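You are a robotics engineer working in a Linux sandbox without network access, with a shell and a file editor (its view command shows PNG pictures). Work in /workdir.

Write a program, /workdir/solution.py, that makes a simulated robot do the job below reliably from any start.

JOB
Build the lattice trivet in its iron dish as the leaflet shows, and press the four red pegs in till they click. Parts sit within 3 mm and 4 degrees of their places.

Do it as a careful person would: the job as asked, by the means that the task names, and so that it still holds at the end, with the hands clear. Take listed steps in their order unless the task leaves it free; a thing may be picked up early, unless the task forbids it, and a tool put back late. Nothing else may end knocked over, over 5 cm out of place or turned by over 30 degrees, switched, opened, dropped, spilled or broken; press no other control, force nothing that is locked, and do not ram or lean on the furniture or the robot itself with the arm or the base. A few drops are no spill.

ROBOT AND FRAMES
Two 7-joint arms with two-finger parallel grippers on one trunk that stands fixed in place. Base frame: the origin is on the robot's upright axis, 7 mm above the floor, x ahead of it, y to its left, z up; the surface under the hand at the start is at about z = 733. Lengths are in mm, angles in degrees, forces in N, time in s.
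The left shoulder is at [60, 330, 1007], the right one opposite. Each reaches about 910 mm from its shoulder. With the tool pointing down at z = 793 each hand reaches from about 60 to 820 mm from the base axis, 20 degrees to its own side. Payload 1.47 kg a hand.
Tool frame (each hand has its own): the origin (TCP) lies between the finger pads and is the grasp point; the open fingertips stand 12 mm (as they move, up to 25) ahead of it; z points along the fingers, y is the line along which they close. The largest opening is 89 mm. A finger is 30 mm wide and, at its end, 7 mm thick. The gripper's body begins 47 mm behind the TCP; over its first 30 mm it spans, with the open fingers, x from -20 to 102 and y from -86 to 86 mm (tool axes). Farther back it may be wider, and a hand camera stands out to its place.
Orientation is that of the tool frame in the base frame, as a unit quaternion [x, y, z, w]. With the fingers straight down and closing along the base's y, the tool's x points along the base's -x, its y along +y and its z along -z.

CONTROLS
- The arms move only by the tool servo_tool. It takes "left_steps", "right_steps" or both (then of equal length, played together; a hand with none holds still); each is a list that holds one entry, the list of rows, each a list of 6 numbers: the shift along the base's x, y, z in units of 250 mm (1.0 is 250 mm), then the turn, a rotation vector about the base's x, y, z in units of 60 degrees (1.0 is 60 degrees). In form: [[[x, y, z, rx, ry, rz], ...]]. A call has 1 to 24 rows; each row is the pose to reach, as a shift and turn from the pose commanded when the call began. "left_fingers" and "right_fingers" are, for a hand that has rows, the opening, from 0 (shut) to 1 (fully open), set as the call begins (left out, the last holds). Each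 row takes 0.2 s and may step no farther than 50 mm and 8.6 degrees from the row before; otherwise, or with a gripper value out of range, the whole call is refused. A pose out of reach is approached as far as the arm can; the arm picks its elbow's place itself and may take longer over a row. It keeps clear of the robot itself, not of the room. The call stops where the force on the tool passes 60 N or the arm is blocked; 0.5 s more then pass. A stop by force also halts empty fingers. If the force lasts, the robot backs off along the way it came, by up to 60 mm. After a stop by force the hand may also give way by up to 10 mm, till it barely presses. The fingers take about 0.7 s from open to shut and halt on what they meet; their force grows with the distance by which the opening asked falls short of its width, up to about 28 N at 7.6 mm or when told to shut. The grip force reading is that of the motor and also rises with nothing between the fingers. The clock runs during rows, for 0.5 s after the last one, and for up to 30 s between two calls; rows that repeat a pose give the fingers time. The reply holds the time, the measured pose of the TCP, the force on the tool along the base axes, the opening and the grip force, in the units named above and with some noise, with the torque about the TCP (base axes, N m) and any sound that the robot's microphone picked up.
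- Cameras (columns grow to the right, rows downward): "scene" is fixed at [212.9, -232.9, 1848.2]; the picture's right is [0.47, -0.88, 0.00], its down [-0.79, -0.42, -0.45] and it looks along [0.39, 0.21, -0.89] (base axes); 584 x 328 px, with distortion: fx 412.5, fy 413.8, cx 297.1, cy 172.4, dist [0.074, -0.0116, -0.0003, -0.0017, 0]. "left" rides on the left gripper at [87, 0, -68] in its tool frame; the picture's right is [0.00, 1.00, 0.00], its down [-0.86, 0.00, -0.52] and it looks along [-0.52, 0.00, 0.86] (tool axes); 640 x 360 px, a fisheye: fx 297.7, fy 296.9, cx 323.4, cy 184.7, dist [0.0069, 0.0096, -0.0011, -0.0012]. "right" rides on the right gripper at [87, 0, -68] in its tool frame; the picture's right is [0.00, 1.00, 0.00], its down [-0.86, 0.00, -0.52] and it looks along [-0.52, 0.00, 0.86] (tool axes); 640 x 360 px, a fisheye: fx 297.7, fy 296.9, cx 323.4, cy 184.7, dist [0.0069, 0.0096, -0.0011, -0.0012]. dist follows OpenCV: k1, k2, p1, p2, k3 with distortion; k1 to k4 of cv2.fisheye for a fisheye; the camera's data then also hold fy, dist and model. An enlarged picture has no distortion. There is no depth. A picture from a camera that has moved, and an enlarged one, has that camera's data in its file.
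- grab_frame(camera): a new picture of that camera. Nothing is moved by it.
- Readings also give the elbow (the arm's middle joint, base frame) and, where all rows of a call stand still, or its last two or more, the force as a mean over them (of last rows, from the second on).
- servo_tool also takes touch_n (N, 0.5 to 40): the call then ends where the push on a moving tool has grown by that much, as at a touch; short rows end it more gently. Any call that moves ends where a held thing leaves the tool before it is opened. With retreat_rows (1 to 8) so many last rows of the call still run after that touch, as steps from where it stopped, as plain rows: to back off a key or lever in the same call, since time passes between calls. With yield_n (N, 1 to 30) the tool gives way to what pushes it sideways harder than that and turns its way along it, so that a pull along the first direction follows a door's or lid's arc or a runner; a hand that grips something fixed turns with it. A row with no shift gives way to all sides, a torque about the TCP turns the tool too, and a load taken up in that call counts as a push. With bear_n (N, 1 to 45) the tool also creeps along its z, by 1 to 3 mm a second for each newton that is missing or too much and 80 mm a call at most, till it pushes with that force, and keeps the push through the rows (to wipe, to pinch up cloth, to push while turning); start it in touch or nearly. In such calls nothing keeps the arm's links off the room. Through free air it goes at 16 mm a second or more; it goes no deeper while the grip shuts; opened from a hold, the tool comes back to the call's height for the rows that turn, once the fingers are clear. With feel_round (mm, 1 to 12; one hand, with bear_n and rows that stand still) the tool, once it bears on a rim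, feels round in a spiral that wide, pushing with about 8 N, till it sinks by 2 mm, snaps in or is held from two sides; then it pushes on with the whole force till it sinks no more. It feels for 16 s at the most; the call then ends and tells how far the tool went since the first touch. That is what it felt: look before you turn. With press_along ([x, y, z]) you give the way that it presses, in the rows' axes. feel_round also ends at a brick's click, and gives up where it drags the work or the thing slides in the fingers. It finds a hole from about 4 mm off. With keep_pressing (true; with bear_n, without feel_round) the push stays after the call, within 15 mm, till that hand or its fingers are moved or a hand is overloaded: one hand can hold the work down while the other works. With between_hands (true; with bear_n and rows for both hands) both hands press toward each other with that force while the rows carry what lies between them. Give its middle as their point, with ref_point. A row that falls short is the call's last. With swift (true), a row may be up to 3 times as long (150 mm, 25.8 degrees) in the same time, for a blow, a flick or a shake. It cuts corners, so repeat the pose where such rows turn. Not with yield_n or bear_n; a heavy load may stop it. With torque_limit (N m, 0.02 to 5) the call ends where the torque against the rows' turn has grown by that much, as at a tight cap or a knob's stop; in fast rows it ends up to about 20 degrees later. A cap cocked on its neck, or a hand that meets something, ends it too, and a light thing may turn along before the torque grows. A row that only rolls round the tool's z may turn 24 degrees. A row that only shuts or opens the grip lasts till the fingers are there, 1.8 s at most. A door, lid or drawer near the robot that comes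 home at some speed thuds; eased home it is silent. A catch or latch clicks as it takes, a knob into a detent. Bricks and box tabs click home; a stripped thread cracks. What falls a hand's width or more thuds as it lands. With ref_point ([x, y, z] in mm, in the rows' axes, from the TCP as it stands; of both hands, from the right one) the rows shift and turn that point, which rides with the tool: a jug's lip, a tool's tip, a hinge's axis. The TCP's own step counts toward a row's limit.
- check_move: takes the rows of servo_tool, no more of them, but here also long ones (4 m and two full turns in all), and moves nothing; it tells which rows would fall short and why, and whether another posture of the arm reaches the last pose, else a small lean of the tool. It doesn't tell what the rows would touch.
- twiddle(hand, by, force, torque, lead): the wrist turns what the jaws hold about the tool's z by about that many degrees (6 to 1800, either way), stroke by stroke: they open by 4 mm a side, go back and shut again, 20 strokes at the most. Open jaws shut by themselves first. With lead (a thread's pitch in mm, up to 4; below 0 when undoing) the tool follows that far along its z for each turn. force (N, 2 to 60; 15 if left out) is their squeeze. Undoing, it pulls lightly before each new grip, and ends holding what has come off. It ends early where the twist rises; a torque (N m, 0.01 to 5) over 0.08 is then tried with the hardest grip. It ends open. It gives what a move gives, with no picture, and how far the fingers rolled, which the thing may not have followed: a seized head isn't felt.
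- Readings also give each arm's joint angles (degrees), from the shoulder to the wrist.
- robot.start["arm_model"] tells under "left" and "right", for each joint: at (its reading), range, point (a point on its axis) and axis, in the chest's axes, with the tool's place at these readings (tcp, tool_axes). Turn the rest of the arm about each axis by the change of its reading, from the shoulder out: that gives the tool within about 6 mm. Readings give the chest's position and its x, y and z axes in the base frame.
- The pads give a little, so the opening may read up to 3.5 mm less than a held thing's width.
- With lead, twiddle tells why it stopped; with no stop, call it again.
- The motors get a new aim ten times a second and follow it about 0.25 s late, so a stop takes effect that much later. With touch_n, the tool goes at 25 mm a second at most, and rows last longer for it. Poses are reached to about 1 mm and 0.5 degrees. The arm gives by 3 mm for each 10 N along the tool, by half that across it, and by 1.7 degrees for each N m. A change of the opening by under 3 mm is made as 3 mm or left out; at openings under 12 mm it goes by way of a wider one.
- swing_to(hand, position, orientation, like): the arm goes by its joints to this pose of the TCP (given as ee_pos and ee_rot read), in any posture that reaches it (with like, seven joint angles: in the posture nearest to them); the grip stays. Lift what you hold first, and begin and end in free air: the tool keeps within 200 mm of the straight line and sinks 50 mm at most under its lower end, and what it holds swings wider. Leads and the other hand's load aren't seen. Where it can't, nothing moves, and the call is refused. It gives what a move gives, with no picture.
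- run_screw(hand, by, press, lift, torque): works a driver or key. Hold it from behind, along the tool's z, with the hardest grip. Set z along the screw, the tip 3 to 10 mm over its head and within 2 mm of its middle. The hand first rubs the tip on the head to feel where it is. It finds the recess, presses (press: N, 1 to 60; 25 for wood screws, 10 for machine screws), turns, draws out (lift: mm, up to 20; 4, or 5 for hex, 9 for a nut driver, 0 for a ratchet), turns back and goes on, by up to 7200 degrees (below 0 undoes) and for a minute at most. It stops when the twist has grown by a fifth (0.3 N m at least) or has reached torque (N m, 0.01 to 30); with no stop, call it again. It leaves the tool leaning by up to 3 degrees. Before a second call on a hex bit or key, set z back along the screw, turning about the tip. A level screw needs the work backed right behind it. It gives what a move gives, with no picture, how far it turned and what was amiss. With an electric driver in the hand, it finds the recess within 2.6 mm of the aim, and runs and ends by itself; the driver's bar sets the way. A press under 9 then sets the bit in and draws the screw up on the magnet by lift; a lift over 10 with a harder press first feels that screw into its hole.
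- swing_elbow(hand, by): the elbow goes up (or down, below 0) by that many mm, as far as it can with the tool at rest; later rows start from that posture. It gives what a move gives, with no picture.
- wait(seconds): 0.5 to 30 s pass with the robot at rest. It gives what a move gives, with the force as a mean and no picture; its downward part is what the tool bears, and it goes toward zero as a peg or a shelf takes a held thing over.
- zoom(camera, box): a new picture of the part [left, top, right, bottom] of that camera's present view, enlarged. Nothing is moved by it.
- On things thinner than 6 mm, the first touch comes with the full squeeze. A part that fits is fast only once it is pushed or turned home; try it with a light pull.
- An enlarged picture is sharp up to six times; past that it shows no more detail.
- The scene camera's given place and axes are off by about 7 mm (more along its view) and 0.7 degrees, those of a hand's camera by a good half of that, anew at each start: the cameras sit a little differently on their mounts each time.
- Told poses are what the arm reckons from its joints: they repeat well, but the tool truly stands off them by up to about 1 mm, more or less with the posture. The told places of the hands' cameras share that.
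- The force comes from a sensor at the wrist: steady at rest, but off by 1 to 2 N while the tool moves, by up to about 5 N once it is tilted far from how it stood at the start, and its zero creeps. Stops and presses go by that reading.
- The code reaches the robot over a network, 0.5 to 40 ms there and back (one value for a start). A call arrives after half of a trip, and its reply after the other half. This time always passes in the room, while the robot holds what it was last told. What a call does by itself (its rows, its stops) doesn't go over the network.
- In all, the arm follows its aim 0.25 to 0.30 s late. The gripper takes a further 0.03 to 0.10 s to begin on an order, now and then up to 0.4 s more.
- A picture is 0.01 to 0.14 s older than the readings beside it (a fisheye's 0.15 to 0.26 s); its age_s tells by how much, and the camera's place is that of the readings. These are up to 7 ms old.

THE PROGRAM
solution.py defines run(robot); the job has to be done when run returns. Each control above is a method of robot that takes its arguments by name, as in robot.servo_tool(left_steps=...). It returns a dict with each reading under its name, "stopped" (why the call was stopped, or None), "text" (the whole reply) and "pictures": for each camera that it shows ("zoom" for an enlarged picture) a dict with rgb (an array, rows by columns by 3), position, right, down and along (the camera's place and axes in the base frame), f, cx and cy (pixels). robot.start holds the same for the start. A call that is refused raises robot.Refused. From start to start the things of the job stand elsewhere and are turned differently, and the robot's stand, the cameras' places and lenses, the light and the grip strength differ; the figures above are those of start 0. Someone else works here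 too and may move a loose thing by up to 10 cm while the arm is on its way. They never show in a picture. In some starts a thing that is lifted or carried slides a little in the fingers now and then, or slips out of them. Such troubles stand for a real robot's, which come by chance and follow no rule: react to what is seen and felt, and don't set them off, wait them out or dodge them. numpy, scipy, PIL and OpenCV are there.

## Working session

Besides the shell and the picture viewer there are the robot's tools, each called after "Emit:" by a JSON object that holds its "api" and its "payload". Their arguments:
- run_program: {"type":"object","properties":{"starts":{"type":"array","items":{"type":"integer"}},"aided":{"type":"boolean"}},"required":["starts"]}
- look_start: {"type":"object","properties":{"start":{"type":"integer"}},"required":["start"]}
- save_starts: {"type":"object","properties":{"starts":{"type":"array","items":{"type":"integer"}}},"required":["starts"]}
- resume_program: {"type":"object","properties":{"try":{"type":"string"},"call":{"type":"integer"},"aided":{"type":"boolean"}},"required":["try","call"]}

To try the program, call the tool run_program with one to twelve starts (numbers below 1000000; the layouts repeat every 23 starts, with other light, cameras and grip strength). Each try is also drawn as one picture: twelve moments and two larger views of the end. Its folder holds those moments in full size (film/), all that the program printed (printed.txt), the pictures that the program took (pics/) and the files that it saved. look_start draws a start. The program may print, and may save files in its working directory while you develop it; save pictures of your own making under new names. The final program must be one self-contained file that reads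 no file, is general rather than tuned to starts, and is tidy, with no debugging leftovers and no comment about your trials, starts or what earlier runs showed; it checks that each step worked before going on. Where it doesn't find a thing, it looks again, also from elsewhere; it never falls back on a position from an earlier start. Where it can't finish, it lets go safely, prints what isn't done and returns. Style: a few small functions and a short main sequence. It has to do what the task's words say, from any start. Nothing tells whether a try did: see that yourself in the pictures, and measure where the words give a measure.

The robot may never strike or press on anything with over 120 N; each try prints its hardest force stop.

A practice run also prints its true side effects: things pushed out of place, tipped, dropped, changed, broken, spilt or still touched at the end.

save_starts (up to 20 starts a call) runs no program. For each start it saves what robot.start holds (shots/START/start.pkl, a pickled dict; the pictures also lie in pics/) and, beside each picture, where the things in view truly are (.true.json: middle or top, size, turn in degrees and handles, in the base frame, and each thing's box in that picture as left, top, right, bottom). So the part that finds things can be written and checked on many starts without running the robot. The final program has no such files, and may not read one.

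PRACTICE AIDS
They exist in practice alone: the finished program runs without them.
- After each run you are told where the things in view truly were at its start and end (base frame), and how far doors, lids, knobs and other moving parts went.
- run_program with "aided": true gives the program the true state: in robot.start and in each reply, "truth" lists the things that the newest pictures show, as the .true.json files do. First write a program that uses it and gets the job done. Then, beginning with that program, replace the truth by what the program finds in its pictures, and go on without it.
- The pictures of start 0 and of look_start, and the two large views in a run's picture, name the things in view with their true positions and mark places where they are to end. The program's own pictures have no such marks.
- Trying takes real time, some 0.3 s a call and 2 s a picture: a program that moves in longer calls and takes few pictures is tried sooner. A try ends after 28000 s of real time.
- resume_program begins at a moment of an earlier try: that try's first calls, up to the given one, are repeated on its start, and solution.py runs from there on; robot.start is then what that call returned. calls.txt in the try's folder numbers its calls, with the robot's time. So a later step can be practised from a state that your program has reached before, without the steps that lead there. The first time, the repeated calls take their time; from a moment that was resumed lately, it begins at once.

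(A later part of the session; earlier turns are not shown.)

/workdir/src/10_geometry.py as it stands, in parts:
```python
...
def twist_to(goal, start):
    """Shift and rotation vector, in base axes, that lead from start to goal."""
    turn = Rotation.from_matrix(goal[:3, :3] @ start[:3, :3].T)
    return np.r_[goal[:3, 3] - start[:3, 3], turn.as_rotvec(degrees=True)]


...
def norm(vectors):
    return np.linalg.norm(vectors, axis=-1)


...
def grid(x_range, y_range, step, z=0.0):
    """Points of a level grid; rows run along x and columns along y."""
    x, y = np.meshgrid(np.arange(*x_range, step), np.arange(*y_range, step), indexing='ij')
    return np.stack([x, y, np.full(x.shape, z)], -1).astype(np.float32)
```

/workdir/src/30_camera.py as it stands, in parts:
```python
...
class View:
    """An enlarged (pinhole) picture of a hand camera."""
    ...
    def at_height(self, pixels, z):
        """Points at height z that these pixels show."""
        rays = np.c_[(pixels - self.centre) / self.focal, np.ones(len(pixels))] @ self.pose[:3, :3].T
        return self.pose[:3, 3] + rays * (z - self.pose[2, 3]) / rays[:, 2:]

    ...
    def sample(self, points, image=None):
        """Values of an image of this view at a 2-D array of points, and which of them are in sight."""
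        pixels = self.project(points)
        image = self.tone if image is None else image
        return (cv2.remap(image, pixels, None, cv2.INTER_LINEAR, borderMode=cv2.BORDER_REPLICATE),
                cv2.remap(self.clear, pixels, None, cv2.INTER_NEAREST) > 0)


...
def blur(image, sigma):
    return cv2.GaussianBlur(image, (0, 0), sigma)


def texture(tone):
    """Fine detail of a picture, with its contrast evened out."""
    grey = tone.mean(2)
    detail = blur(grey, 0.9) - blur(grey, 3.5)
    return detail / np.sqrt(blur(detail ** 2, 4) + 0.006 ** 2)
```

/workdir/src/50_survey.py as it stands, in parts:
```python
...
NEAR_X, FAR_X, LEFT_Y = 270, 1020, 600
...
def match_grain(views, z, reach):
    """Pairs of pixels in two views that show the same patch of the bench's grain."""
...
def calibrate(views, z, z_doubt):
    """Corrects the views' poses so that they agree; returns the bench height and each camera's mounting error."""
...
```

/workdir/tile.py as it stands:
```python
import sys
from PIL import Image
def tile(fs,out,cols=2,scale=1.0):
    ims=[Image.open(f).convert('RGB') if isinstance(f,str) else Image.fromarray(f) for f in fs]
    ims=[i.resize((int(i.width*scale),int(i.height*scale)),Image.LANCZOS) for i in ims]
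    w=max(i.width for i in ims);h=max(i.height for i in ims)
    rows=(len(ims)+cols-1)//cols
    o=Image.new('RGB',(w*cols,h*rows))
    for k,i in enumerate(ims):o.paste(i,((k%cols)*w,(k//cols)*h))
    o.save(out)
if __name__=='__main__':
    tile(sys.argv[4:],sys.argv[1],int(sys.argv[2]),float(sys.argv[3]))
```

Emit:
{"api": "run_program", "payload": {"starts": [0,1,2,3,4,5,6,7,8,9,10,11], "aided": true}}

```text
start 0: the program ran to its end; ended at 66 s after 43 calls; force stops 0; side effects: none; picture: runs/008_start0/film.png
truly, at the start (base frame, mm): short maple slat middle [532.0, 251.0, 743.0], turned -74.0 degrees; long maple slat middle [633.0, 277.0, 743.0], turned -85.0 degrees; short maple slat middle [431.0, 119.0, 743.0], turned -106.0 degrees; short walnut slat middle [641.0, -288.0, 743.0], turned -68.0 degrees; long walnut slat middle [450.0, -263.0, 743.0], turned -50.0 degrees; long walnut slat middle [714.0, -324.0, 743.0], turned -82.0 degrees; short walnut slat middle [890.0, -340.0, 743.0], turned 117.0 degrees; red peg middle [574.0, 303.0, 747.0], turned -122.0 degrees; red peg middle [759.0, 404.0, 747.0], turned 171.0 degrees; red peg middle [781.0, 337.0, 747.0], turned -30.0 degrees; red peg middle [403.0, -16.0, 747.0], turned 129.0 degrees; setting wheel middle [507.0, 483.0, 738.0], turned -85.0 degrees; peg block middle [700.0, 269.0, 751.0], turned -85.0 degrees; mill crank middle [571.0, 506.0, 749.0], turned -85.0 degrees; trivet dish middle [667.0, -25.0, 741.0], turned -85.0 degrees; thumb nut middle [499.0, 539.0, 739.0], turned -85.0 degrees
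truly, at the end (base frame, mm): short maple slat middle [532.0, 251.0, 743.0], turned -74.0 degrees; long maple slat middle [633.0, 277.0, 743.0], turned -85.0 degrees; short maple slat middle [431.0, 119.0, 743.0], turned -106.0 degrees; short walnut slat middle [641.0, -288.0, 743.0], turned -68.0 degrees; long walnut slat middle [450.0, -263.0, 743.0], turned -50.0 degrees; long walnut slat middle [714.0, -324.0, 743.0], turned -82.0 degrees; short walnut slat middle [890.0, -340.0, 743.0], turned 117.0 degrees; red peg middle [574.0, 303.0, 747.0], turned -122.0 degrees; red peg middle [759.0, 404.0, 747.0], turned 171.0 degrees; red peg middle [781.0, 337.0, 747.0], turned -30.0 degrees; red peg middle [403.0, -16.0, 747.0], turned 129.0 degrees; bean hopper middle [684.0, 499.0, 764.0], turned -85.0 degrees; peg block middle [700.0, 269.0, 751.0], turned -85.0 degrees; mill crank middle [571.0, 506.0, 749.0], turned -85.0 degrees; setting wheel middle [507.0, 483.0, 738.0], turned -85.0 degrees; burr spindle middle [561.0, 616.0, 798.0], turned -85.0 degrees

start 1: the program ran to its end; ended at 60 s after 42 calls; force stops 0; side effects: none; picture: runs/008_start1/film.png
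truly, at the start (base frame, mm): short maple slat middle [595.0, 42.0, 757.0], turned 85.0 degrees; long maple slat middle [693.0, 10.0, 757.0], turned -100.0 degrees; short maple slat middle [492.0, -19.0, 757.0], turned -103.0 degrees; short walnut slat middle [532.0, -583.0, 757.0], turned -78.0 degrees; long walnut slat middle [386.0, -443.0, 757.0], turned -38.0 degrees; long walnut slat middle [750.0, -592.0, 757.0], turned 23.0 degrees; short walnut slat middle [627.0, -591.0, 757.0], turned -101.0 degrees; red peg middle [874.0, -11.0, 762.0], turned 164.0 degrees; red peg middle [638.0, 87.0, 762.0], turned 140.0 degrees; red peg middle [866.0, 16.0, 762.0], turned -144.0 degrees; red peg middle [468.0, -194.0, 762.0], turned 149.0 degrees; thumb nut middle [703.0, 468.0, 754.0], turned -101.0 degrees; thumb nut middle [692.0, 414.0, 754.0], turned -101.0 degrees; thumb nut middle [681.0, 359.0, 754.0], turned -101.0 degrees; ring burr middle [767.0, 440.0, 761.0], turned -101.0 degrees; burr spindle middle [751.0, 360.0, 813.0], turned -101.0 degrees
truly, at the end (base frame, mm): short maple slat middle [595.0, 42.0, 757.0], turned 85.0 degrees; long maple slat middle [693.0, 10.0, 757.0], turned -100.0 degrees; short maple slat middle [492.0, -19.0, 757.0], turned -103.0 degrees; short walnut slat middle [532.0, -583.0, 757.0], turned -78.0 degrees; long walnut slat middle [386.0, -443.0, 757.0], turned -38.0 degrees; long walnut slat middle [750.0, -592.0, 757.0], turned 23.0 degrees; short walnut slat middle [627.0, -591.0, 757.0], turned -101.0 degrees; red peg middle [874.0, -11.0, 762.0], turned 164.0 degrees; red peg middle [638.0, 87.0, 762.0], turned 140.0 degrees; red peg middle [866.0, 16.0, 762.0], turned -144.0 degrees; red peg middle [468.0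, -194.0, 762.0], turned 149.0 degrees; burr spindle middle [751.0, 360.0, 813.0], turned -101.0 degrees; thumb nut middle [681.0, 359.0, 754.0], turned -101.0 degrees; thumb nut middle [692.0, 414.0, 754.0], turned -101.0 degrees; spindle stand middle [751.0, 360.0, 753.0], turned -101.0 degrees; ring burr middle [767.0, 440.0, 761.0], turned -101.0 degrees

start 2: the program ran to its end; ended at 60 s after 42 calls; force stops 0; side effects: none; picture: runs/008_start2/film.png
truly, at the start (base frame, mm): short maple slat middle [434.0, -243.0, 753.0], turned -80.0 degrees; long maple slat middle [433.0, 134.0, 753.0], turned 84.0 degrees; short maple slat middle [655.0, 104.0, 753.0], turned -101.0 degrees; short walnut slat middle [505.0, -487.0, 753.0], turned -118.0 degrees; long walnut slat middle [422.0, -374.0, 753.0], turned 176.0 degrees; long walnut slat middle [714.0, -521.0, 753.0], turned -75.0 degrees; short walnut slat middle [601.0, -466.0, 753.0], turned -99.0 degrees; red peg middle [600.0, 203.0, 758.0], turned 91.0 degrees; red peg middle [801.0, 199.0, 758.0], turned 86.0 degrees; red peg middle [792.0, 22.0, 758.0], turned 94.0 degrees; red peg middle [611.0, -4.0, 758.0], turned 74.0 degrees; trivet dish middle [651.0, -217.0, 752.0], turned -96.0 degrees; setting wheel middle [597.0, 312.0, 748.0], turned -96.0 degrees
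truly, at the end (base frame, mm): short maple slat middle [434.0, -243.0, 753.0], turned -80.0 degrees; long maple slat middle [433.0, 134.0, 753.0], turned 84.0 degrees; short maple slat middle [655.0, 104.0, 753.0], turned -101.0 degrees; short walnut slat middle [505.0, -487.0, 753.0], turned -118.0 degrees; long walnut slat middle [422.0, -374.0, 753.0], turned 176.0 degrees; long walnut slat middle [714.0, -521.0, 753.0], turned -75.0 degrees; short walnut slat middle [601.0, -466.0, 753.0], turned -99.0 degrees; red peg middle [600.0, 203.0, 758.0], turned 91.0 degrees; red peg middle [801.0, 199.0, 758.0], turned 86.0 degrees; red peg middle [792.0, 22.0, 758.0], turned 94.0 degrees; red peg middle [611.0, -4.0, 758.0], turned 74.0 degrees; burr spindle middle [677.0, 432.0, 809.0], turned -96.0 degrees; bean hopper middle [774.0, 292.0, 774.0], turned -96.0 degrees; mill crank middle [664.0, 322.0, 760.0], turned -96.0 degrees; spindle stand middle [677.0, 432.0, 749.0], turned -96.0 degrees; thumb nut middle [601.0, 369.0, 750.0], turned -96.0 degrees

start 3: the program ran to its end; ended at 59 s after 42 calls; force stops 0; side effects: none; picture: runs/008_start3/film.png
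truly, at the start (base frame, mm): short maple slat middle [417.0, 64.0, 746.0], turned 18.0 degrees; long maple slat middle [620.0, 158.0, 746.0], turned -95.0 degrees; short maple slat middle [443.0, -105.0, 746.0], turned 127.0 degrees; short walnut slat middle [702.0, -420.0, 746.0], turned 97.0 degrees; long walnut slat middle [416.0, -454.0, 746.0], turned -107.0 degrees; long walnut slat middle [591.0, -459.0, 746.0], turned -93.0 degrees; short walnut slat middle [533.0, -409.0, 746.0], turned -89.0 degrees; red peg middle [677.0, 54.0, 751.0], turned 72.0 degrees; red peg middle [492.0, 178.0, 751.0], turned -143.0 degrees; red peg middle [528.0, 90.0, 751.0], turned -169.0 degrees; red peg middle [775.0, 29.0, 751.0], turned 20.0 degrees; peg block middle [737.0, 127.0, 747.0], turned -94.0 degrees; trivet dish middle [654.0, -158.0, 745.0], turned -94.0 degrees; setting wheel middle [582.0, 370.0, 741.0], turned -94.0 degrees; mill crank middle [649.0, 381.0, 753.0], turned -94.0 degrees; thumb nut middle [584.0, 427.0, 743.0], turned -94.0 degrees
truly, at the end (base frame, mm): short maple slat middle [417.0, 64.0, 746.0], turned 18.0 degrees; long maple slat middle [620.0, 158.0, 746.0], turned -95.0 degrees; short maple slat middle [443.0, -105.0, 746.0], turned 127.0 degrees; short walnut slat middle [702.0, -420.0, 746.0], turned 97.0 degrees; long walnut slat middle [416.0, -454.0, 746.0], turned -107.0 degrees; long walnut slat middle [591.0, -459.0, 746.0], turned -93.0 degrees; short walnut slat middle [533.0, -409.0, 746.0], turned -89.0 degrees; red peg middle [677.0, 54.0, 751.0], turned 72.0 degrees; red peg middle [492.0, 178.0, 751.0], turned -143.0 degrees; red peg middle [528.0, 90.0, 751.0], turned -169.0 degrees; red peg middle [775.0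, 29.0, 751.0], turned 20.0 degrees; bean hopper middle [759.0, 356.0, 767.0], turned -94.0 degrees; burr spindle middle [658.0, 492.0, 802.0], turned -94.0 degrees; mill crank middle [649.0, 381.0, 753.0], turned -94.0 degrees; setting wheel middle [582.0, 370.0, 741.0], turned -94.0 degrees; thumb nut middle [584.0, 427.0, 743.0], turned -94.0 degrees

start 4: the program ran to its end; ended at 60 s after 42 calls; force stops 0; side effects: none; picture: runs/008_start4/film.png
truly, at the start (base frame, mm): short maple slat middle [564.0, 199.0, 758.0], turned -81.0 degrees; long maple slat middle [656.0, 176.0, 758.0], turned -95.0 degrees; short maple slat middle [609.0, 173.0, 758.0], turned -87.0 degrees; short walnut slat middle [626.0, -383.0, 758.0], turned -94.0 degrees; long walnut slat middle [411.0, -340.0, 758.0], turned 33.0 degrees; long walnut slat middle [738.0, -431.0, 758.0], turned -87.0 degrees; short walnut slat middle [861.0, -361.0, 758.0], turned 137.0 degrees; red peg middle [781.0, 257.0, 762.0], turned 56.0 degrees; red peg middle [494.0, 122.0, 762.0], turned 136.0 degrees; red peg middle [816.0, 160.0, 762.0], turned 80.0 degrees; red peg middle [331.0, 134.0, 762.0], turned -178.0 degrees; thumb nut middle [537.0, 625.0, 754.0], turned -87.0 degrees; thumb nut middle [539.0, 569.0, 754.0], turned -87.0 degrees; ring burr middle [605.0, 613.0, 762.0], turned -87.0 degrees; burr spindle middle [609.0, 531.0, 813.0], turned -87.0 degrees; thumb nut middle [542.0, 513.0, 754.0], turned -87.0 degrees
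truly, at the end (base frame, mm): short maple slat middle [564.0, 199.0, 758.0], turned -81.0 degrees; long maple slat middle [656.0, 176.0, 758.0], turned -95.0 degrees; short maple slat middle [609.0, 173.0, 758.0], turned -87.0 degrees; short walnut slat middle [626.0, -383.0, 758.0], turned -94.0 degrees; long walnut slat middle [411.0, -340.0, 758.0], turned 33.0 degrees; long walnut slat middle [738.0, -431.0, 758.0], turned -87.0 degrees; short walnut slat middle [861.0, -361.0, 758.0], turned 137.0 degrees; red peg middle [781.0, 257.0, 762.0], turned 56.0 degrees; red peg middle [494.0, 122.0, 762.0], turned 136.0 degrees; red peg middle [816.0, 160.0, 762.0], turned 80.0 degrees; red peg middle [331.0, 134.0, 762.0], turned -178.0 degrees; bean hopper middle [726.0, 408.0, 779.0], turned -87.0 degrees; mill crank middle [614.0, 420.0, 764.0], turned -87.0 degrees; burr spindle middle [609.0, 531.0, 813.0], turned -87.0 degrees; setting wheel middle [549.0, 400.0, 753.0], turned -87.0 degrees; thumb nut middle [544.0, 457.0, 754.0], turned -87.0 degrees

start 5: the program ran to its end; ended at 62 s after 43 calls; force stops 0; side effects: none; picture: runs/008_start5/film.png
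truly, at the start (base frame, mm): short maple slat middle [359.0, 205.0, 758.0], turned 120.0 degrees; long maple slat middle [637.0, 210.0, 758.0], turned -89.0 degrees; short maple slat middle [568.0, 184.0, 758.0], turned 79.0 degrees; short walnut slat middle [690.0, -423.0, 758.0], turned -113.0 degrees; long walnut slat middle [441.0, -421.0, 758.0], turned 34.0 degrees; long walnut slat middle [646.0, -293.0, 758.0], turned 12.0 degrees; short walnut slat middle [422.0, -195.0, 758.0], turned 71.0 degrees; red peg middle [659.0, 115.0, 763.0], turned 137.0 degrees; red peg middle [455.0, 19.0, 763.0], turned -166.0 degrees; red peg middle [859.0, 173.0, 763.0], turned -152.0 degrees; red peg middle [878.0, 143.0, 763.0], turned 58.0 degrees; peg block middle [707.0, 212.0, 766.0], turned -89.0 degrees; setting wheel middle [530.0, 439.0, 753.0], turned -89.0 degrees; mill crank middle [595.0, 457.0, 765.0], turned -89.0 degrees; trivet dish middle [651.0, -79.0, 757.0], turned -89.0 degrees; thumb nut middle [527.0, 496.0, 755.0], turned -89.0 degrees
truly, at the end (base frame, mm): short maple slat middle [359.0, 205.0, 758.0], turned 120.0 degrees; long maple slat middle [637.0, 210.0, 758.0], turned -89.0 degrees; short maple slat middle [568.0, 184.0, 758.0], turned 79.0 degrees; short walnut slat middle [690.0, -423.0, 758.0], turned -113.0 degrees; long walnut slat middle [441.0, -421.0, 758.0], turned 34.0 degrees; long walnut slat middle [646.0, -293.0, 758.0], turned 12.0 degrees; short walnut slat middle [422.0, -195.0, 758.0], turned 71.0 degrees; red peg middle [659.0, 115.0, 763.0], turned 137.0 degrees; red peg middle [455.0, 19.0, 763.0], turned -166.0 degrees; red peg middle [859.0, 173.0, 763.0], turned -152.0 degrees; red peg middle [878.0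, 143.0, 763.0], turned 58.0 degrees; bean hopper middle [708.0, 442.0, 779.0], turned -89.0 degrees; mill crank middle [595.0, 457.0, 765.0], turned -89.0 degrees; peg block middle [707.0, 212.0, 766.0], turned -89.0 degrees; burr spindle middle [594.0, 568.0, 814.0], turned -89.0 degrees; setting wheel middle [530.0, 439.0, 753.0], turned -89.0 degrees

start 6: the program ran to its end; ended at 62 s after 43 calls; force stops 0; side effects: none; picture: runs/008_start6/film.png
truly, at the start (base frame, mm): short maple slat middle [552.0, 174.0, 741.0], turned -92.0 degrees; long maple slat middle [660.0, 203.0, 741.0], turned -93.0 degrees; short maple slat middle [487.0, 263.0, 741.0], turned 67.0 degrees; short walnut slat middle [356.0, -283.0, 741.0], turned 74.0 degrees; long walnut slat middle [543.0, -406.0, 741.0], turned -92.0 degrees; long walnut slat middle [775.0, -434.0, 741.0], turned -94.0 degrees; short walnut slat middle [633.0, -389.0, 741.0], turned 69.0 degrees; red peg middle [773.0, 47.0, 746.0], turned -109.0 degrees; red peg middle [878.0, 91.0, 746.0], turned -88.0 degrees; red peg middle [699.0, 320.0, 746.0], turned 115.0 degrees; red peg middle [587.0, 215.0, 746.0], turned 140.0 degrees; trivet dish middle [659.0, -120.0, 740.0], turned -92.0 degrees; setting wheel middle [560.0, 403.0, 736.0], turned -92.0 degrees; mill crank middle [627.0, 419.0, 748.0], turned -92.0 degrees; peg block middle [727.0, 169.0, 749.0], turned -92.0 degrees; thumb nut middle [560.0, 460.0, 738.0], turned -92.0 degrees
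truly, at the end (base frame, mm): short maple slat middle [552.0, 174.0, 741.0], turned -92.0 degrees; long maple slat middle [660.0, 203.0, 741.0], turned -93.0 degrees; short maple slat middle [487.0, 263.0, 741.0], turned 67.0 degrees; short walnut slat middle [356.0, -283.0, 741.0], turned 74.0 degrees; long walnut slat middle [543.0, -406.0, 741.0], turned -92.0 degrees; long walnut slat middle [775.0, -434.0, 741.0], turned -94.0 degrees; short walnut slat middle [633.0, -389.0, 741.0], turned 69.0 degrees; red peg middle [773.0, 47.0, 746.0], turned -109.0 degrees; red peg middle [878.0, 91.0, 746.0], turned -88.0 degrees; red peg middle [699.0, 320.0, 746.0], turned 115.0 degrees; red peg middle [587.0, 215.0, 746.0], turned 140.0 degrees; bean hopper middle [738.0, 398.0, 762.0], turned -92.0 degrees; mill crank middle [627.0, 419.0, 748.0], turned -92.0 degrees; burr spindle middle [630.0, 529.0, 797.0], turned -92.0 degrees; setting wheel middle [560.0, 403.0, 736.0], turned -92.0 degrees; thumb nut middle [560.0, 460.0, 738.0], turned -92.0 degrees

start 7: the program ran to its end; ended at 62 s after 43 calls; force stops 0; side effects: none; picture: runs/008_start7/film.png
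truly, at the start (base frame, mm): short maple slat middle [461.0, 195.0, 747.0], turned -105.0 degrees; long maple slat middle [624.0, 177.0, 747.0], turned -92.0 degrees; short maple slat middle [545.0, 322.0, 747.0], turned 173.0 degrees; short walnut slat middle [434.0, -390.0, 747.0], turned 77.0 degrees; long walnut slat middle [531.0, -420.0, 747.0], turned -72.0 degrees; long walnut slat middle [715.0, -447.0, 747.0], turned 119.0 degrees; short walnut slat middle [399.0, -211.0, 747.0], turned 29.0 degrees; red peg middle [737.0, 178.0, 751.0], turned -163.0 degrees; red peg middle [530.0, 64.0, 751.0], turned -121.0 degrees; red peg middle [374.0, 1.0, 751.0], turned -11.0 degrees; red peg middle [518.0, 166.0, 751.0], turned -153.0 degrees; trivet dish middle [625.0, -113.0, 745.0], turned -92.0 degrees; peg block middle [693.0, 175.0, 748.0], turned -92.0 degrees; setting wheel middle [528.0, 410.0, 742.0], turned -92.0 degrees; mill crank middle [594.0, 425.0, 753.0], turned -92.0 degrees; thumb nut middle [527.0, 467.0, 743.0], turned -92.0 degrees
truly, at the end (base frame, mm): short maple slat middle [461.0, 195.0, 747.0], turned -105.0 degrees; long maple slat middle [624.0, 177.0, 747.0], turned -92.0 degrees; short maple slat middle [545.0, 322.0, 747.0], turned 173.0 degrees; short walnut slat middle [434.0, -390.0, 747.0], turned 77.0 degrees; long walnut slat middle [531.0, -420.0, 747.0], turned -72.0 degrees; long walnut slat middle [715.0, -447.0, 747.0], turned 119.0 degrees; short walnut slat middle [399.0, -211.0, 747.0], turned 29.0 degrees; red peg middle [737.0, 178.0, 751.0], turned -163.0 degrees; red peg middle [530.0, 64.0, 751.0], turned -121.0 degrees; red peg middle [374.0, 1.0, 751.0], turned -11.0 degrees; red peg middle [518.0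, 166.0, 751.0], turned -153.0 degrees; bean hopper middle [706.0, 405.0, 768.0], turned -92.0 degrees; mill crank middle [594.0, 425.0, 753.0], turned -92.0 degrees; burr spindle middle [597.0, 536.0, 802.0], turned -92.0 degrees; setting wheel middle [528.0, 410.0, 742.0], turned -92.0 degrees; leaflet middle [914.0, 548.0, 869.0], turned -92.0 degrees

start 8: the program ran to its end; ended at 60 s after 42 calls; force stops 0; side effects: none; picture: runs/008_start8/film.png
truly, at the start (base frame, mm): short maple slat middle [452.0, 255.0, 742.0], turned -49.0 degrees; long maple slat middle [636.0, 267.0, 742.0], turned -91.0 degrees; short maple slat middle [584.0, 247.0, 742.0], turned -80.0 degrees; short walnut slat middle [649.0, -374.0, 742.0], turned -85.0 degrees; long walnut slat middle [571.0, -309.0, 742.0], turned -94.0 degrees; long walnut slat middle [812.0, -321.0, 742.0], turned 33.0 degrees; short walnut slat middle [451.0, -263.0, 742.0], turned -54.0 degrees; red peg middle [740.0, 190.0, 747.0], turned -106.0 degrees; red peg middle [758.0, 388.0, 747.0], turned 82.0 degrees; red peg middle [507.0, -99.0, 747.0], turned 40.0 degrees; red peg middle [808.0, 364.0, 747.0], turned -93.0 degrees; trivet dish middle [659.0, -18.0, 741.0], turned -85.0 degrees; setting wheel middle [504.0, 490.0, 737.0], turned -85.0 degrees; mill crank middle [568.0, 513.0, 748.0], turned -85.0 degrees; thumb nut middle [497.0, 547.0, 738.0], turned -85.0 degrees
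truly, at the end (base frame, mm): short maple slat middle [452.0, 255.0, 742.0], turned -49.0 degrees; long maple slat middle [636.0, 267.0, 742.0], turned -91.0 degrees; short maple slat middle [584.0, 247.0, 742.0], turned -80.0 degrees; short walnut slat middle [649.0, -374.0, 742.0], turned -85.0 degrees; long walnut slat middle [571.0, -309.0, 742.0], turned -94.0 degrees; long walnut slat middle [812.0, -321.0, 742.0], turned 33.0 degrees; short walnut slat middle [451.0, -263.0, 742.0], turned -54.0 degrees; red peg middle [740.0, 190.0, 747.0], turned -106.0 degrees; red peg middle [758.0, 388.0, 747.0], turned 82.0 degrees; red peg middle [507.0, -99.0, 747.0], turned 40.0 degrees; red peg middle [808.0, 364.0, 747.0], turned -93.0 degrees; bean hopper middle [681.0, 505.0, 763.0], turned -85.0 degrees; peg block middle [695.0, 275.0, 743.0], turned -85.0 degrees; mill crank middle [568.0, 513.0, 748.0], turned -85.0 degrees; setting wheel middle [504.0, 490.0, 737.0], turned -85.0 degrees; burr spindle middle [559.0, 623.0, 797.0], turned -85.0 degrees

start 9: the program ran to its end; ended at 61 s after 43 calls; force stops 0; side effects: none; picture: runs/008_start9/film.png
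truly, at the start (base frame, mm): short maple slat middle [429.0, 221.0, 751.0], turned -43.0 degrees; long maple slat middle [612.0, 238.0, 751.0], turned -89.0 degrees; short maple slat middle [549.0, 255.0, 751.0], turned 106.0 degrees; short walnut slat middle [566.0, -317.0, 751.0], turned -86.0 degrees; long walnut slat middle [494.0, -345.0, 751.0], turned -91.0 degrees; long walnut slat middle [716.0, -354.0, 751.0], turned 151.0 degrees; short walnut slat middle [391.0, -270.0, 751.0], turned -95.0 degrees; red peg middle [786.0, 296.0, 756.0], turned 39.0 degrees; red peg middle [491.0, -9.0, 756.0], turned 18.0 degrees; red peg middle [766.0, 185.0, 756.0], turned 44.0 degrees; red peg middle [744.0, 341.0, 756.0], turned -119.0 degrees; thumb nut middle [503.0, 632.0, 748.0], turned -89.0 degrees; thumb nut middle [504.0, 576.0, 748.0], turned -89.0 degrees; thumb nut middle [503.0, 688.0, 748.0], turned -89.0 degrees; burr spindle middle [572.0, 592.0, 807.0], turned -89.0 degrees; thumb nut middle [505.0, 520.0, 748.0], turned -89.0 degrees
truly, at the end (base frame, mm): short maple slat middle [429.0, 221.0, 751.0], turned -43.0 degrees; long maple slat middle [612.0, 238.0, 751.0], turned -89.0 degrees; short maple slat middle [549.0, 255.0, 751.0], turned 106.0 degrees; short walnut slat middle [566.0, -317.0, 751.0], turned -86.0 degrees; long walnut slat middle [494.0, -345.0, 751.0], turned -91.0 degrees; long walnut slat middle [716.0, -354.0, 751.0], turned 151.0 degrees; short walnut slat middle [391.0, -270.0, 751.0], turned -95.0 degrees; red peg middle [786.0, 296.0, 756.0], turned 39.0 degrees; red peg middle [491.0, -9.0, 756.0], turned 18.0 degrees; red peg middle [766.0, 185.0, 756.0], turned 44.0 degrees; red peg middle [744.0, 341.0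, 756.0], turned -119.0 degrees; bean hopper middle [686.0, 465.0, 772.0], turned -89.0 degrees; peg block middle [683.0, 235.0, 752.0], turned -89.0 degrees; mill crank middle [573.0, 481.0, 758.0], turned -89.0 degrees; setting wheel middle [508.0, 463.0, 746.0], turned -89.0 degrees; burr spindle middle [572.0, 592.0, 807.0], turned -89.0 degrees

start 10: the program ran to its end; ended at 60 s after 42 calls; force stops 0; side effects: none; picture: runs/008_start10/film.png
truly, at the start (base frame, mm): short maple slat middle [462.0, -108.0, 756.0], turned 104.0 degrees; long maple slat middle [386.0, 92.0, 756.0], turned -104.0 degrees; short maple slat middle [644.0, 112.0, 756.0], turned -88.0 degrees; short walnut slat middle [408.0, -311.0, 756.0], turned -106.0 degrees; long walnut slat middle [384.0, -477.0, 756.0], turned -37.0 degrees; long walnut slat middle [713.0, -482.0, 756.0], turned 97.0 degrees; short walnut slat middle [615.0, -503.0, 756.0], turned -76.0 degrees; red peg middle [685.0, 25.0, 760.0], turned 111.0 degrees; red peg middle [775.0, 37.0, 760.0], turned -178.0 degrees; red peg middle [851.0, 85.0, 760.0], turned 25.0 degrees; red peg middle [474.0, 62.0, 760.0], turned -176.0 degrees; thumb nut middle [598.0, 514.0, 752.0], turned -95.0 degrees; thumb nut middle [593.0, 458.0, 752.0], turned -95.0 degrees; thumb nut middle [602.0, 570.0, 752.0], turned -95.0 degrees; thumb nut middle [588.0, 402.0, 752.0], turned -95.0 degrees; burr spindle middle [662.0, 467.0, 811.0], turned -95.0 degrees
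truly, at the end (base frame, mm): short maple slat middle [462.0, -108.0, 756.0], turned 104.0 degrees; long maple slat middle [386.0, 92.0, 756.0], turned -104.0 degrees; short maple slat middle [644.0, 112.0, 756.0], turned -88.0 degrees; short walnut slat middle [408.0, -311.0, 756.0], turned -106.0 degrees; long walnut slat middle [384.0, -477.0, 756.0], turned -37.0 degrees; long walnut slat middle [713.0, -482.0, 756.0], turned 97.0 degrees; short walnut slat middle [615.0, -503.0, 756.0], turned -76.0 degrees; red peg middle [685.0, 25.0, 760.0], turned 111.0 degrees; red peg middle [775.0, 37.0, 760.0], turned -178.0 degrees; red peg middle [851.0, 85.0, 760.0], turned 25.0 degrees; red peg middle [474.0, 62.0, 760.0], turned -176.0 degrees; bean hopper middle [762.0, 330.0, 777.0], turned -95.0 degrees; burr spindle middle [662.0, 467.0, 811.0], turned -95.0 degrees; mill crank middle [652.0, 357.0, 762.0], turned -95.0 degrees; spindle stand middle [662.0, 467.0, 752.0], turned -95.0 degrees; thumb nut middle [588.0, 402.0, 752.0], turned -95.0 degrees

start 11: the program ran to its end; ended at 62 s after 43 calls; force stops 0; side effects: none; picture: runs/008_start11/film.png
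truly, at the start (base frame, mm): short maple slat middle [393.0, 95.0, 754.0], turned 43.0 degrees; long maple slat middle [644.0, 172.0, 754.0], turned -93.0 degrees; short maple slat middle [539.0, 167.0, 754.0], turned -97.0 degrees; short walnut slat middle [583.0, -379.0, 754.0], turned -82.0 degrees; long walnut slat middle [706.0, -425.0, 754.0], turned 50.0 degrees; long walnut slat middle [426.0, -287.0, 754.0], turned 97.0 degrees; short walnut slat middle [507.0, -462.0, 754.0], turned 100.0 degrees; red peg middle [867.0, 195.0, 759.0], turned 22.0 degrees; red peg middle [608.0, 98.0, 759.0], turned -44.0 degrees; red peg middle [672.0, 119.0, 753.0], turned 74.0 degrees; red peg middle [820.0, 294.0, 759.0], turned 16.0 degrees; thumb nut middle [564.0, 632.0, 751.0], turned -93.0 degrees; thumb nut middle [561.0, 576.0, 751.0], turned -93.0 degrees; thumb nut middle [558.0, 520.0, 751.0], turned -93.0 degrees; ring burr middle [631.0, 613.0, 758.0], turned -93.0 degrees; burr spindle middle [626.0, 531.0, 810.0], turned -93.0 degrees
truly, at the end (base frame, mm): short maple slat middle [393.0, 95.0, 754.0], turned 43.0 degrees; long maple slat middle [644.0, 172.0, 754.0], turned -93.0 degrees; short maple slat middle [539.0, 167.0, 754.0], turned -97.0 degrees; short walnut slat middle [583.0, -379.0, 754.0], turned -82.0 degrees; long walnut slat middle [706.0, -425.0, 754.0], turned 50.0 degrees; long walnut slat middle [426.0, -287.0, 754.0], turned 97.0 degrees; short walnut slat middle [507.0, -462.0, 754.0], turned 100.0 degrees; red peg middle [867.0, 195.0, 759.0], turned 22.0 degrees; red peg middle [608.0, 98.0, 759.0], turned -44.0 degrees; red peg middle [672.0, 119.0, 753.0], turned 74.0 degrees; red peg middle [820.0, 294.0, 759.0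], turned 16.0 degrees; bean hopper middle [731.0, 398.0, 775.0], turned -93.0 degrees; mill crank middle [620.0, 421.0, 761.0], turned -93.0 degrees; burr spindle middle [626.0, 531.0, 810.0], turned -93.0 degrees; setting wheel middle [554.0, 407.0, 749.0], turned -93.0 degrees; thumb nut middle [555.0, 464.0, 751.0], turned -93.0 degrees
```

```bash
cd /workdir; ls runs; for f in runs/*/survey.pkl; do d=$(dirname $f); echo $d $(head -1 $d/log.txt) $(wc -l < $d/log.txt) refused $(grep -c refused $d/log.txt); done; cat runs/*_start1/log.txt | cut -c1-140
```

```text
002_start0
004_start0
005_start0
006_start0
007_start0
008_start0
008_start1
008_start10
008_start11
008_start2
008_start3
008_start4
008_start5
008_start6
008_start7
008_start8
008_start9
runs/008_start0 wall [ 623.96782926 -461.75354198] 5.0 [26.56688569] 16 refused 0
runs/008_start1 wall [ 523.64208112 -711.01116187] -11.500000000000002 [3.31503074] 15 refused 0
runs/008_start10 wall [ 579.72147813 -625.3372477 ] -6.000000000000001 [98.14093935] 15 refused 0
runs/008_start11 wall [ 577.35099183 -570.20801021] -3.5000000000000004 [0.36505939] 16 refused 0
runs/008_start2 wall [ 552.95843345 -656.22281453] -7.0 [-8.82324385] 15 refused 0
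runs/008_start3 wall [ 575.59922123 -600.94129079] -4.5 [23.38131092] 15 refused 0
runs/008_start4 wall [ 618.94561616 -568.60389158] 3.0000000000000004 [46.36135434] 15 refused 0
runs/008_start5 wall [ 602.84485057 -530.88758692] 0.5 [0.04510073] 16 refused 0
runs/008_start6 wall [ 587.47108068 -557.5813069 ] -2.0 [-2.10416018] 16 refused 0
runs/008_start7 wall [ 590.36688302 -560.57389559] -1.5000000000000002 [11.43859892] 16 refused 0
runs/008_start8 wall [ 627.76307655 -469.230492 ] 4.0 [79.9156028] 15 refused 0
runs/008_start9 wall [ 606.7889861 -504.24075342] 1.0 [16.59660059] 16 refused 0
wall [ 523.64208112 -711.01116187] -11.500000000000002 [3.31503074]
left [380. 495. 968.] [-28. -21.   1. 138.   0.  63. -28.] [-26. -21.  -1. 138.  -0.  63. -27.] None
right [ 380. -499. 1062.] [-27. -27.  -1. 128.  -0.  74.   0.] [-27. -27.  -1. 128.  -0.  74.   0.] None
right [ 461. -234. 1062.] [  7. -12.   8. 113.  -3.  80. 113.] [  6. -12.   9. 113.  -3.  80. 113.] None
right [ 503. -150. 1062.] [ -11.    1.   32.  100.    4.   81. -112.] [   2.    1.   18.   99.    4.   81. -112.] None
right [ 681.  -90. 1035.] [ 25.  17.  -1.  95. -18.  41.  35.] [ 23.  17.   1.  95. -19.  41.  36.] None
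right [ 633. -341. 1035.] [-17.   5.   8. 107.  31.  53. -72.] [-13.   5.   4. 107.  32.  54. -72.] None
right [ 703. -525. 1035.] [-18.  17.   1.  97.  -1.  36.   0.] [-18.  17.   1.  97.  -1.  36.   1.] None
right [ 380. -495.  968.] [-25. -21.  -2. 138.  -1.  63. -26.] [-22. -21.  -4. 138.  -2.  63. -26.] None
left [ 370.  369. 1064.] [ -9. -37.   1. 135.   1.  77.  -0.] [ -8. -37.   1. 135.   0.  77.   0.] None
left [ 483.  298. 1064.] [  11.   -9.   -8.  111.    3.   80. -113.] [  10.   -9.   -8.  110.    4.   81. -113.] None
left [ 419.   -4. 1064.] [ 51.   4.  -6.  97.  -4.  82. 112.] [ 36.   4.  10.  96.  -5.  82. 113.] None
left [ 690.   96. 1036.] [ 18.  18.  -0.  93.  19.  41. -35.] [ 16.  18.   2.  93.  18.  42. -34.] None
left [ 628.  201. 1036.] [ 24.   7.  -3. 105. -31.  54.  72.] [ 27.   7.  -6. 105. -31.  54.  71.] None
left [ 700.  376. 1036.] [ -1.  11.  -3. 104.   1.  34.  -0.] [ -2.  11.  -3. 104.   1.  34.  -0.] None
```

```bash
cd /workdir && cat > dev/off.py <<'EOF'
import sys,glob,pickle,time,os
sys.path.insert(0,'/workdir')
for _f in sorted(glob.glob('/workdir/src/*.py')): exec(compile(open(_f).read(),_f,'exec'))
from tile import tile
from PIL import Image
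np.set_printoptions(precision=2,suppress=True,linewidth=170)
def mkview(d):
    v=View.__new__(View);v.__dict__.update(d);v.tone=np.log(v.rgb.astype(np.float32)+12);return v
def load(s,cal=True):
    d=pickle.load(open(f'/workdir/runs/008_start{s}/survey.pkl','rb'))
    views=[mkview(v) for v in d['views']]
    T=[]
    for t in d['truth']:
        if not any(o['name']==t['name'] and o['centre']==t['centre'] for o in T): T.append(t)
    z=[t for t in T if 'slat' in t['name']][0]['foot_top_z'][0]
    if cal:
        c=pickle.load(open(f'/workdir/runs/008_start{s}/cal.pkl','rb'));z=c['z']
        for v,p in zip(views,c['poses']):v.pose=p
    return views,T,z,d['wall']
EOF
cat > dev/t_cal.py <<'EOF'
exec(open('/workdir/dev/off.py').read())
for s in map(int,sys.argv[1:]):
    views,T,z,wall=load(s,False);t=time.time()
    zz,E=calibrate(views,738,20)
    M=match_grain(views,zz,4);g=np.vstack([views[i].at_height(a,zz)-views[j].at_height(b,zz) for i,j,a,b in M])
    print(s,len(views),z,round(zz,2),twist_to(E['left'],np.eye(4)),twist_to(E['right'],np.eye(4)),len(g),np.median(norm(g)).round(2),round(time.time()-t))
    pickle.dump(dict(z=zz,poses=[v.pose for v in views]),open(f'/workdir/runs/008_start{s}/cal.pkl','wb'))
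EOF
export OMP_NUM_THREADS=1; python dev/t_cal.py 0 1 2 3 4 5 & python dev/t_cal.py 6 7 8 9 10 11; wait
```

```text
0 12 733.0 733.38 [-0.14 -0.07 -2.38 -0.07 -0.16  0.1 ] [-5.28 -1.5  -3.67  0.02 -0.09  0.25] 1867 0.29 8
1 12 747.0 746.32 [ 1.83  3.65 -0.82 -0.18  0.21  0.07] [-1.38 -2.24  5.92  0.34 -0.41 -0.39] 1330 0.22 6
2 12 743.0 744.03 [ 0.63  1.31  0.44 -0.27  0.1   0.34] [ 0.42 -1.44  1.46  0.18 -0.09 -0.4 ] 1304 0.26 6
3 12 736.0 737.51 [ 2.8  -0.4   2.01  0.38  0.19 -0.04] [1.68 0.36 5.96 0.3  0.14 0.1 ] 1407 0.29 7
4 12 748.0 747.44 [ 1.93  6.61 -5.37  0.17 -0.08 -0.04] [-3.32  0.4   4.85  0.13 -0.13 -0.08] 1515 0.27 7
5 12 748.0 746.9 [ 1.99  4.21 -4.38  0.07 -0.   -0.02] [-0.98  1.43  0.3   0.03  0.15 -0.32] 1470 0.32 7
6 12 731.0 732.01 [ 2.64 -2.06  1.72 -0.14 -0.23 -0.35] [-2.1  -1.41  3.52  0.58 -0.21  0.16] 1700 0.21 7
7 12 737.0 738.23 [ 0.91 -2.64 -7.17 -0.11  0.3  -0.34] [-0.34 -1.29  3.16 -0.63  0.43  0.18] 1355 0.27 7
8 12 732.0 732.98 [-3.57 -0.4  -5.02  0.29 -0.22  0.15] [ 1.93 -4.23 -0.72  0.26  0.38 -0.13] 1874 0.21 7
9 12 741.0 742.93 [ 1.03 -0.29  4.1  -0.08  0.23  0.23] [ 4.29  0.76 -3.87 -0.07 -0.08  0.01] 1594 0.28 7
10 12 746.0 746.66 [-0.15  0.25 -2.47  0.17 -0.54  0.17] [-0.63 -0.89 -3.03 -0.19  0.11 -0.16] 1426 0.25 7
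11 12 744.0 743.84 [-0.63  4.09  0.75  0.08  0.18  0.11] [-1.19 -1.82  5.12 -0.23  0.21 -0.  ] 1301 0.27 6
```

```bash
cd /workdir && cat > dev/t_h.py <<'EOF'
exec(open('/workdir/dev/off.py').read())
def height_map(views, z, y0):
    points = grid((NEAR_X, FAR_X), (y0, LEFT_Y), 2, z)
    textures = [blur(texture(view.tone),0.8) for view in views]
    levels = np.r_[0:40:2, 40:260:3]
    scores = []
    for level in levels:
        total, squares, count = np.zeros((3,) + points.shape[:2], np.float32)
        for view, image in zip(views, textures):
            values, seen = view.sample(points + np.float32([0, 0, level]), image)
            values *= seen
            total += values; squares += values ** 2; count += seen
        scores.append(blur(total ** 2 - squares, 1.8) / blur(squares * (count - 1) + 1.0+0.15*count*(count-1), 1.8))
    scores = np.array(scores)
    return points, levels[scores.argmax(0)], scores.max(0), scores
out=[]
for s in map(int,sys.argv[1:]):
    views,T,z,wall=load(s);t=time.time()
    P,H,C,S=height_map(views,z,wall[1,3]-60);print(time.time()-t)
    a=[v.sample(P,v.rgb) for v in views]
    o=np.nanmedian([np.where(m[...,None],i,np.nan) for i,m in a],axis=0)
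    out.append(np.nan_to_num(o).astype(np.uint8)[::-1,::-1])
    h=cv2.applyColorMap((np.sqrt(H/260)*255).astype(np.uint8),cv2.COLORMAP_TURBO)[...,::-1].copy();h[C<0.25]=128
    out.append(h[::-1,::-1]);out.append(np.dstack([(C.clip(0,1)*255).astype(np.uint8)[::-1,::-1]]*3))
tile(out,'/tmp/a.png',3)
EOF
python dev/t_h.py 0 4 9 2>&1 | grep -v Warn
```

```text
  o=np.nanmedian([np.where(m[...,None],i,np.nan) for i,m in a],axis=0)
9.963024616241455
8.498564004898071
8.104150772094727
```

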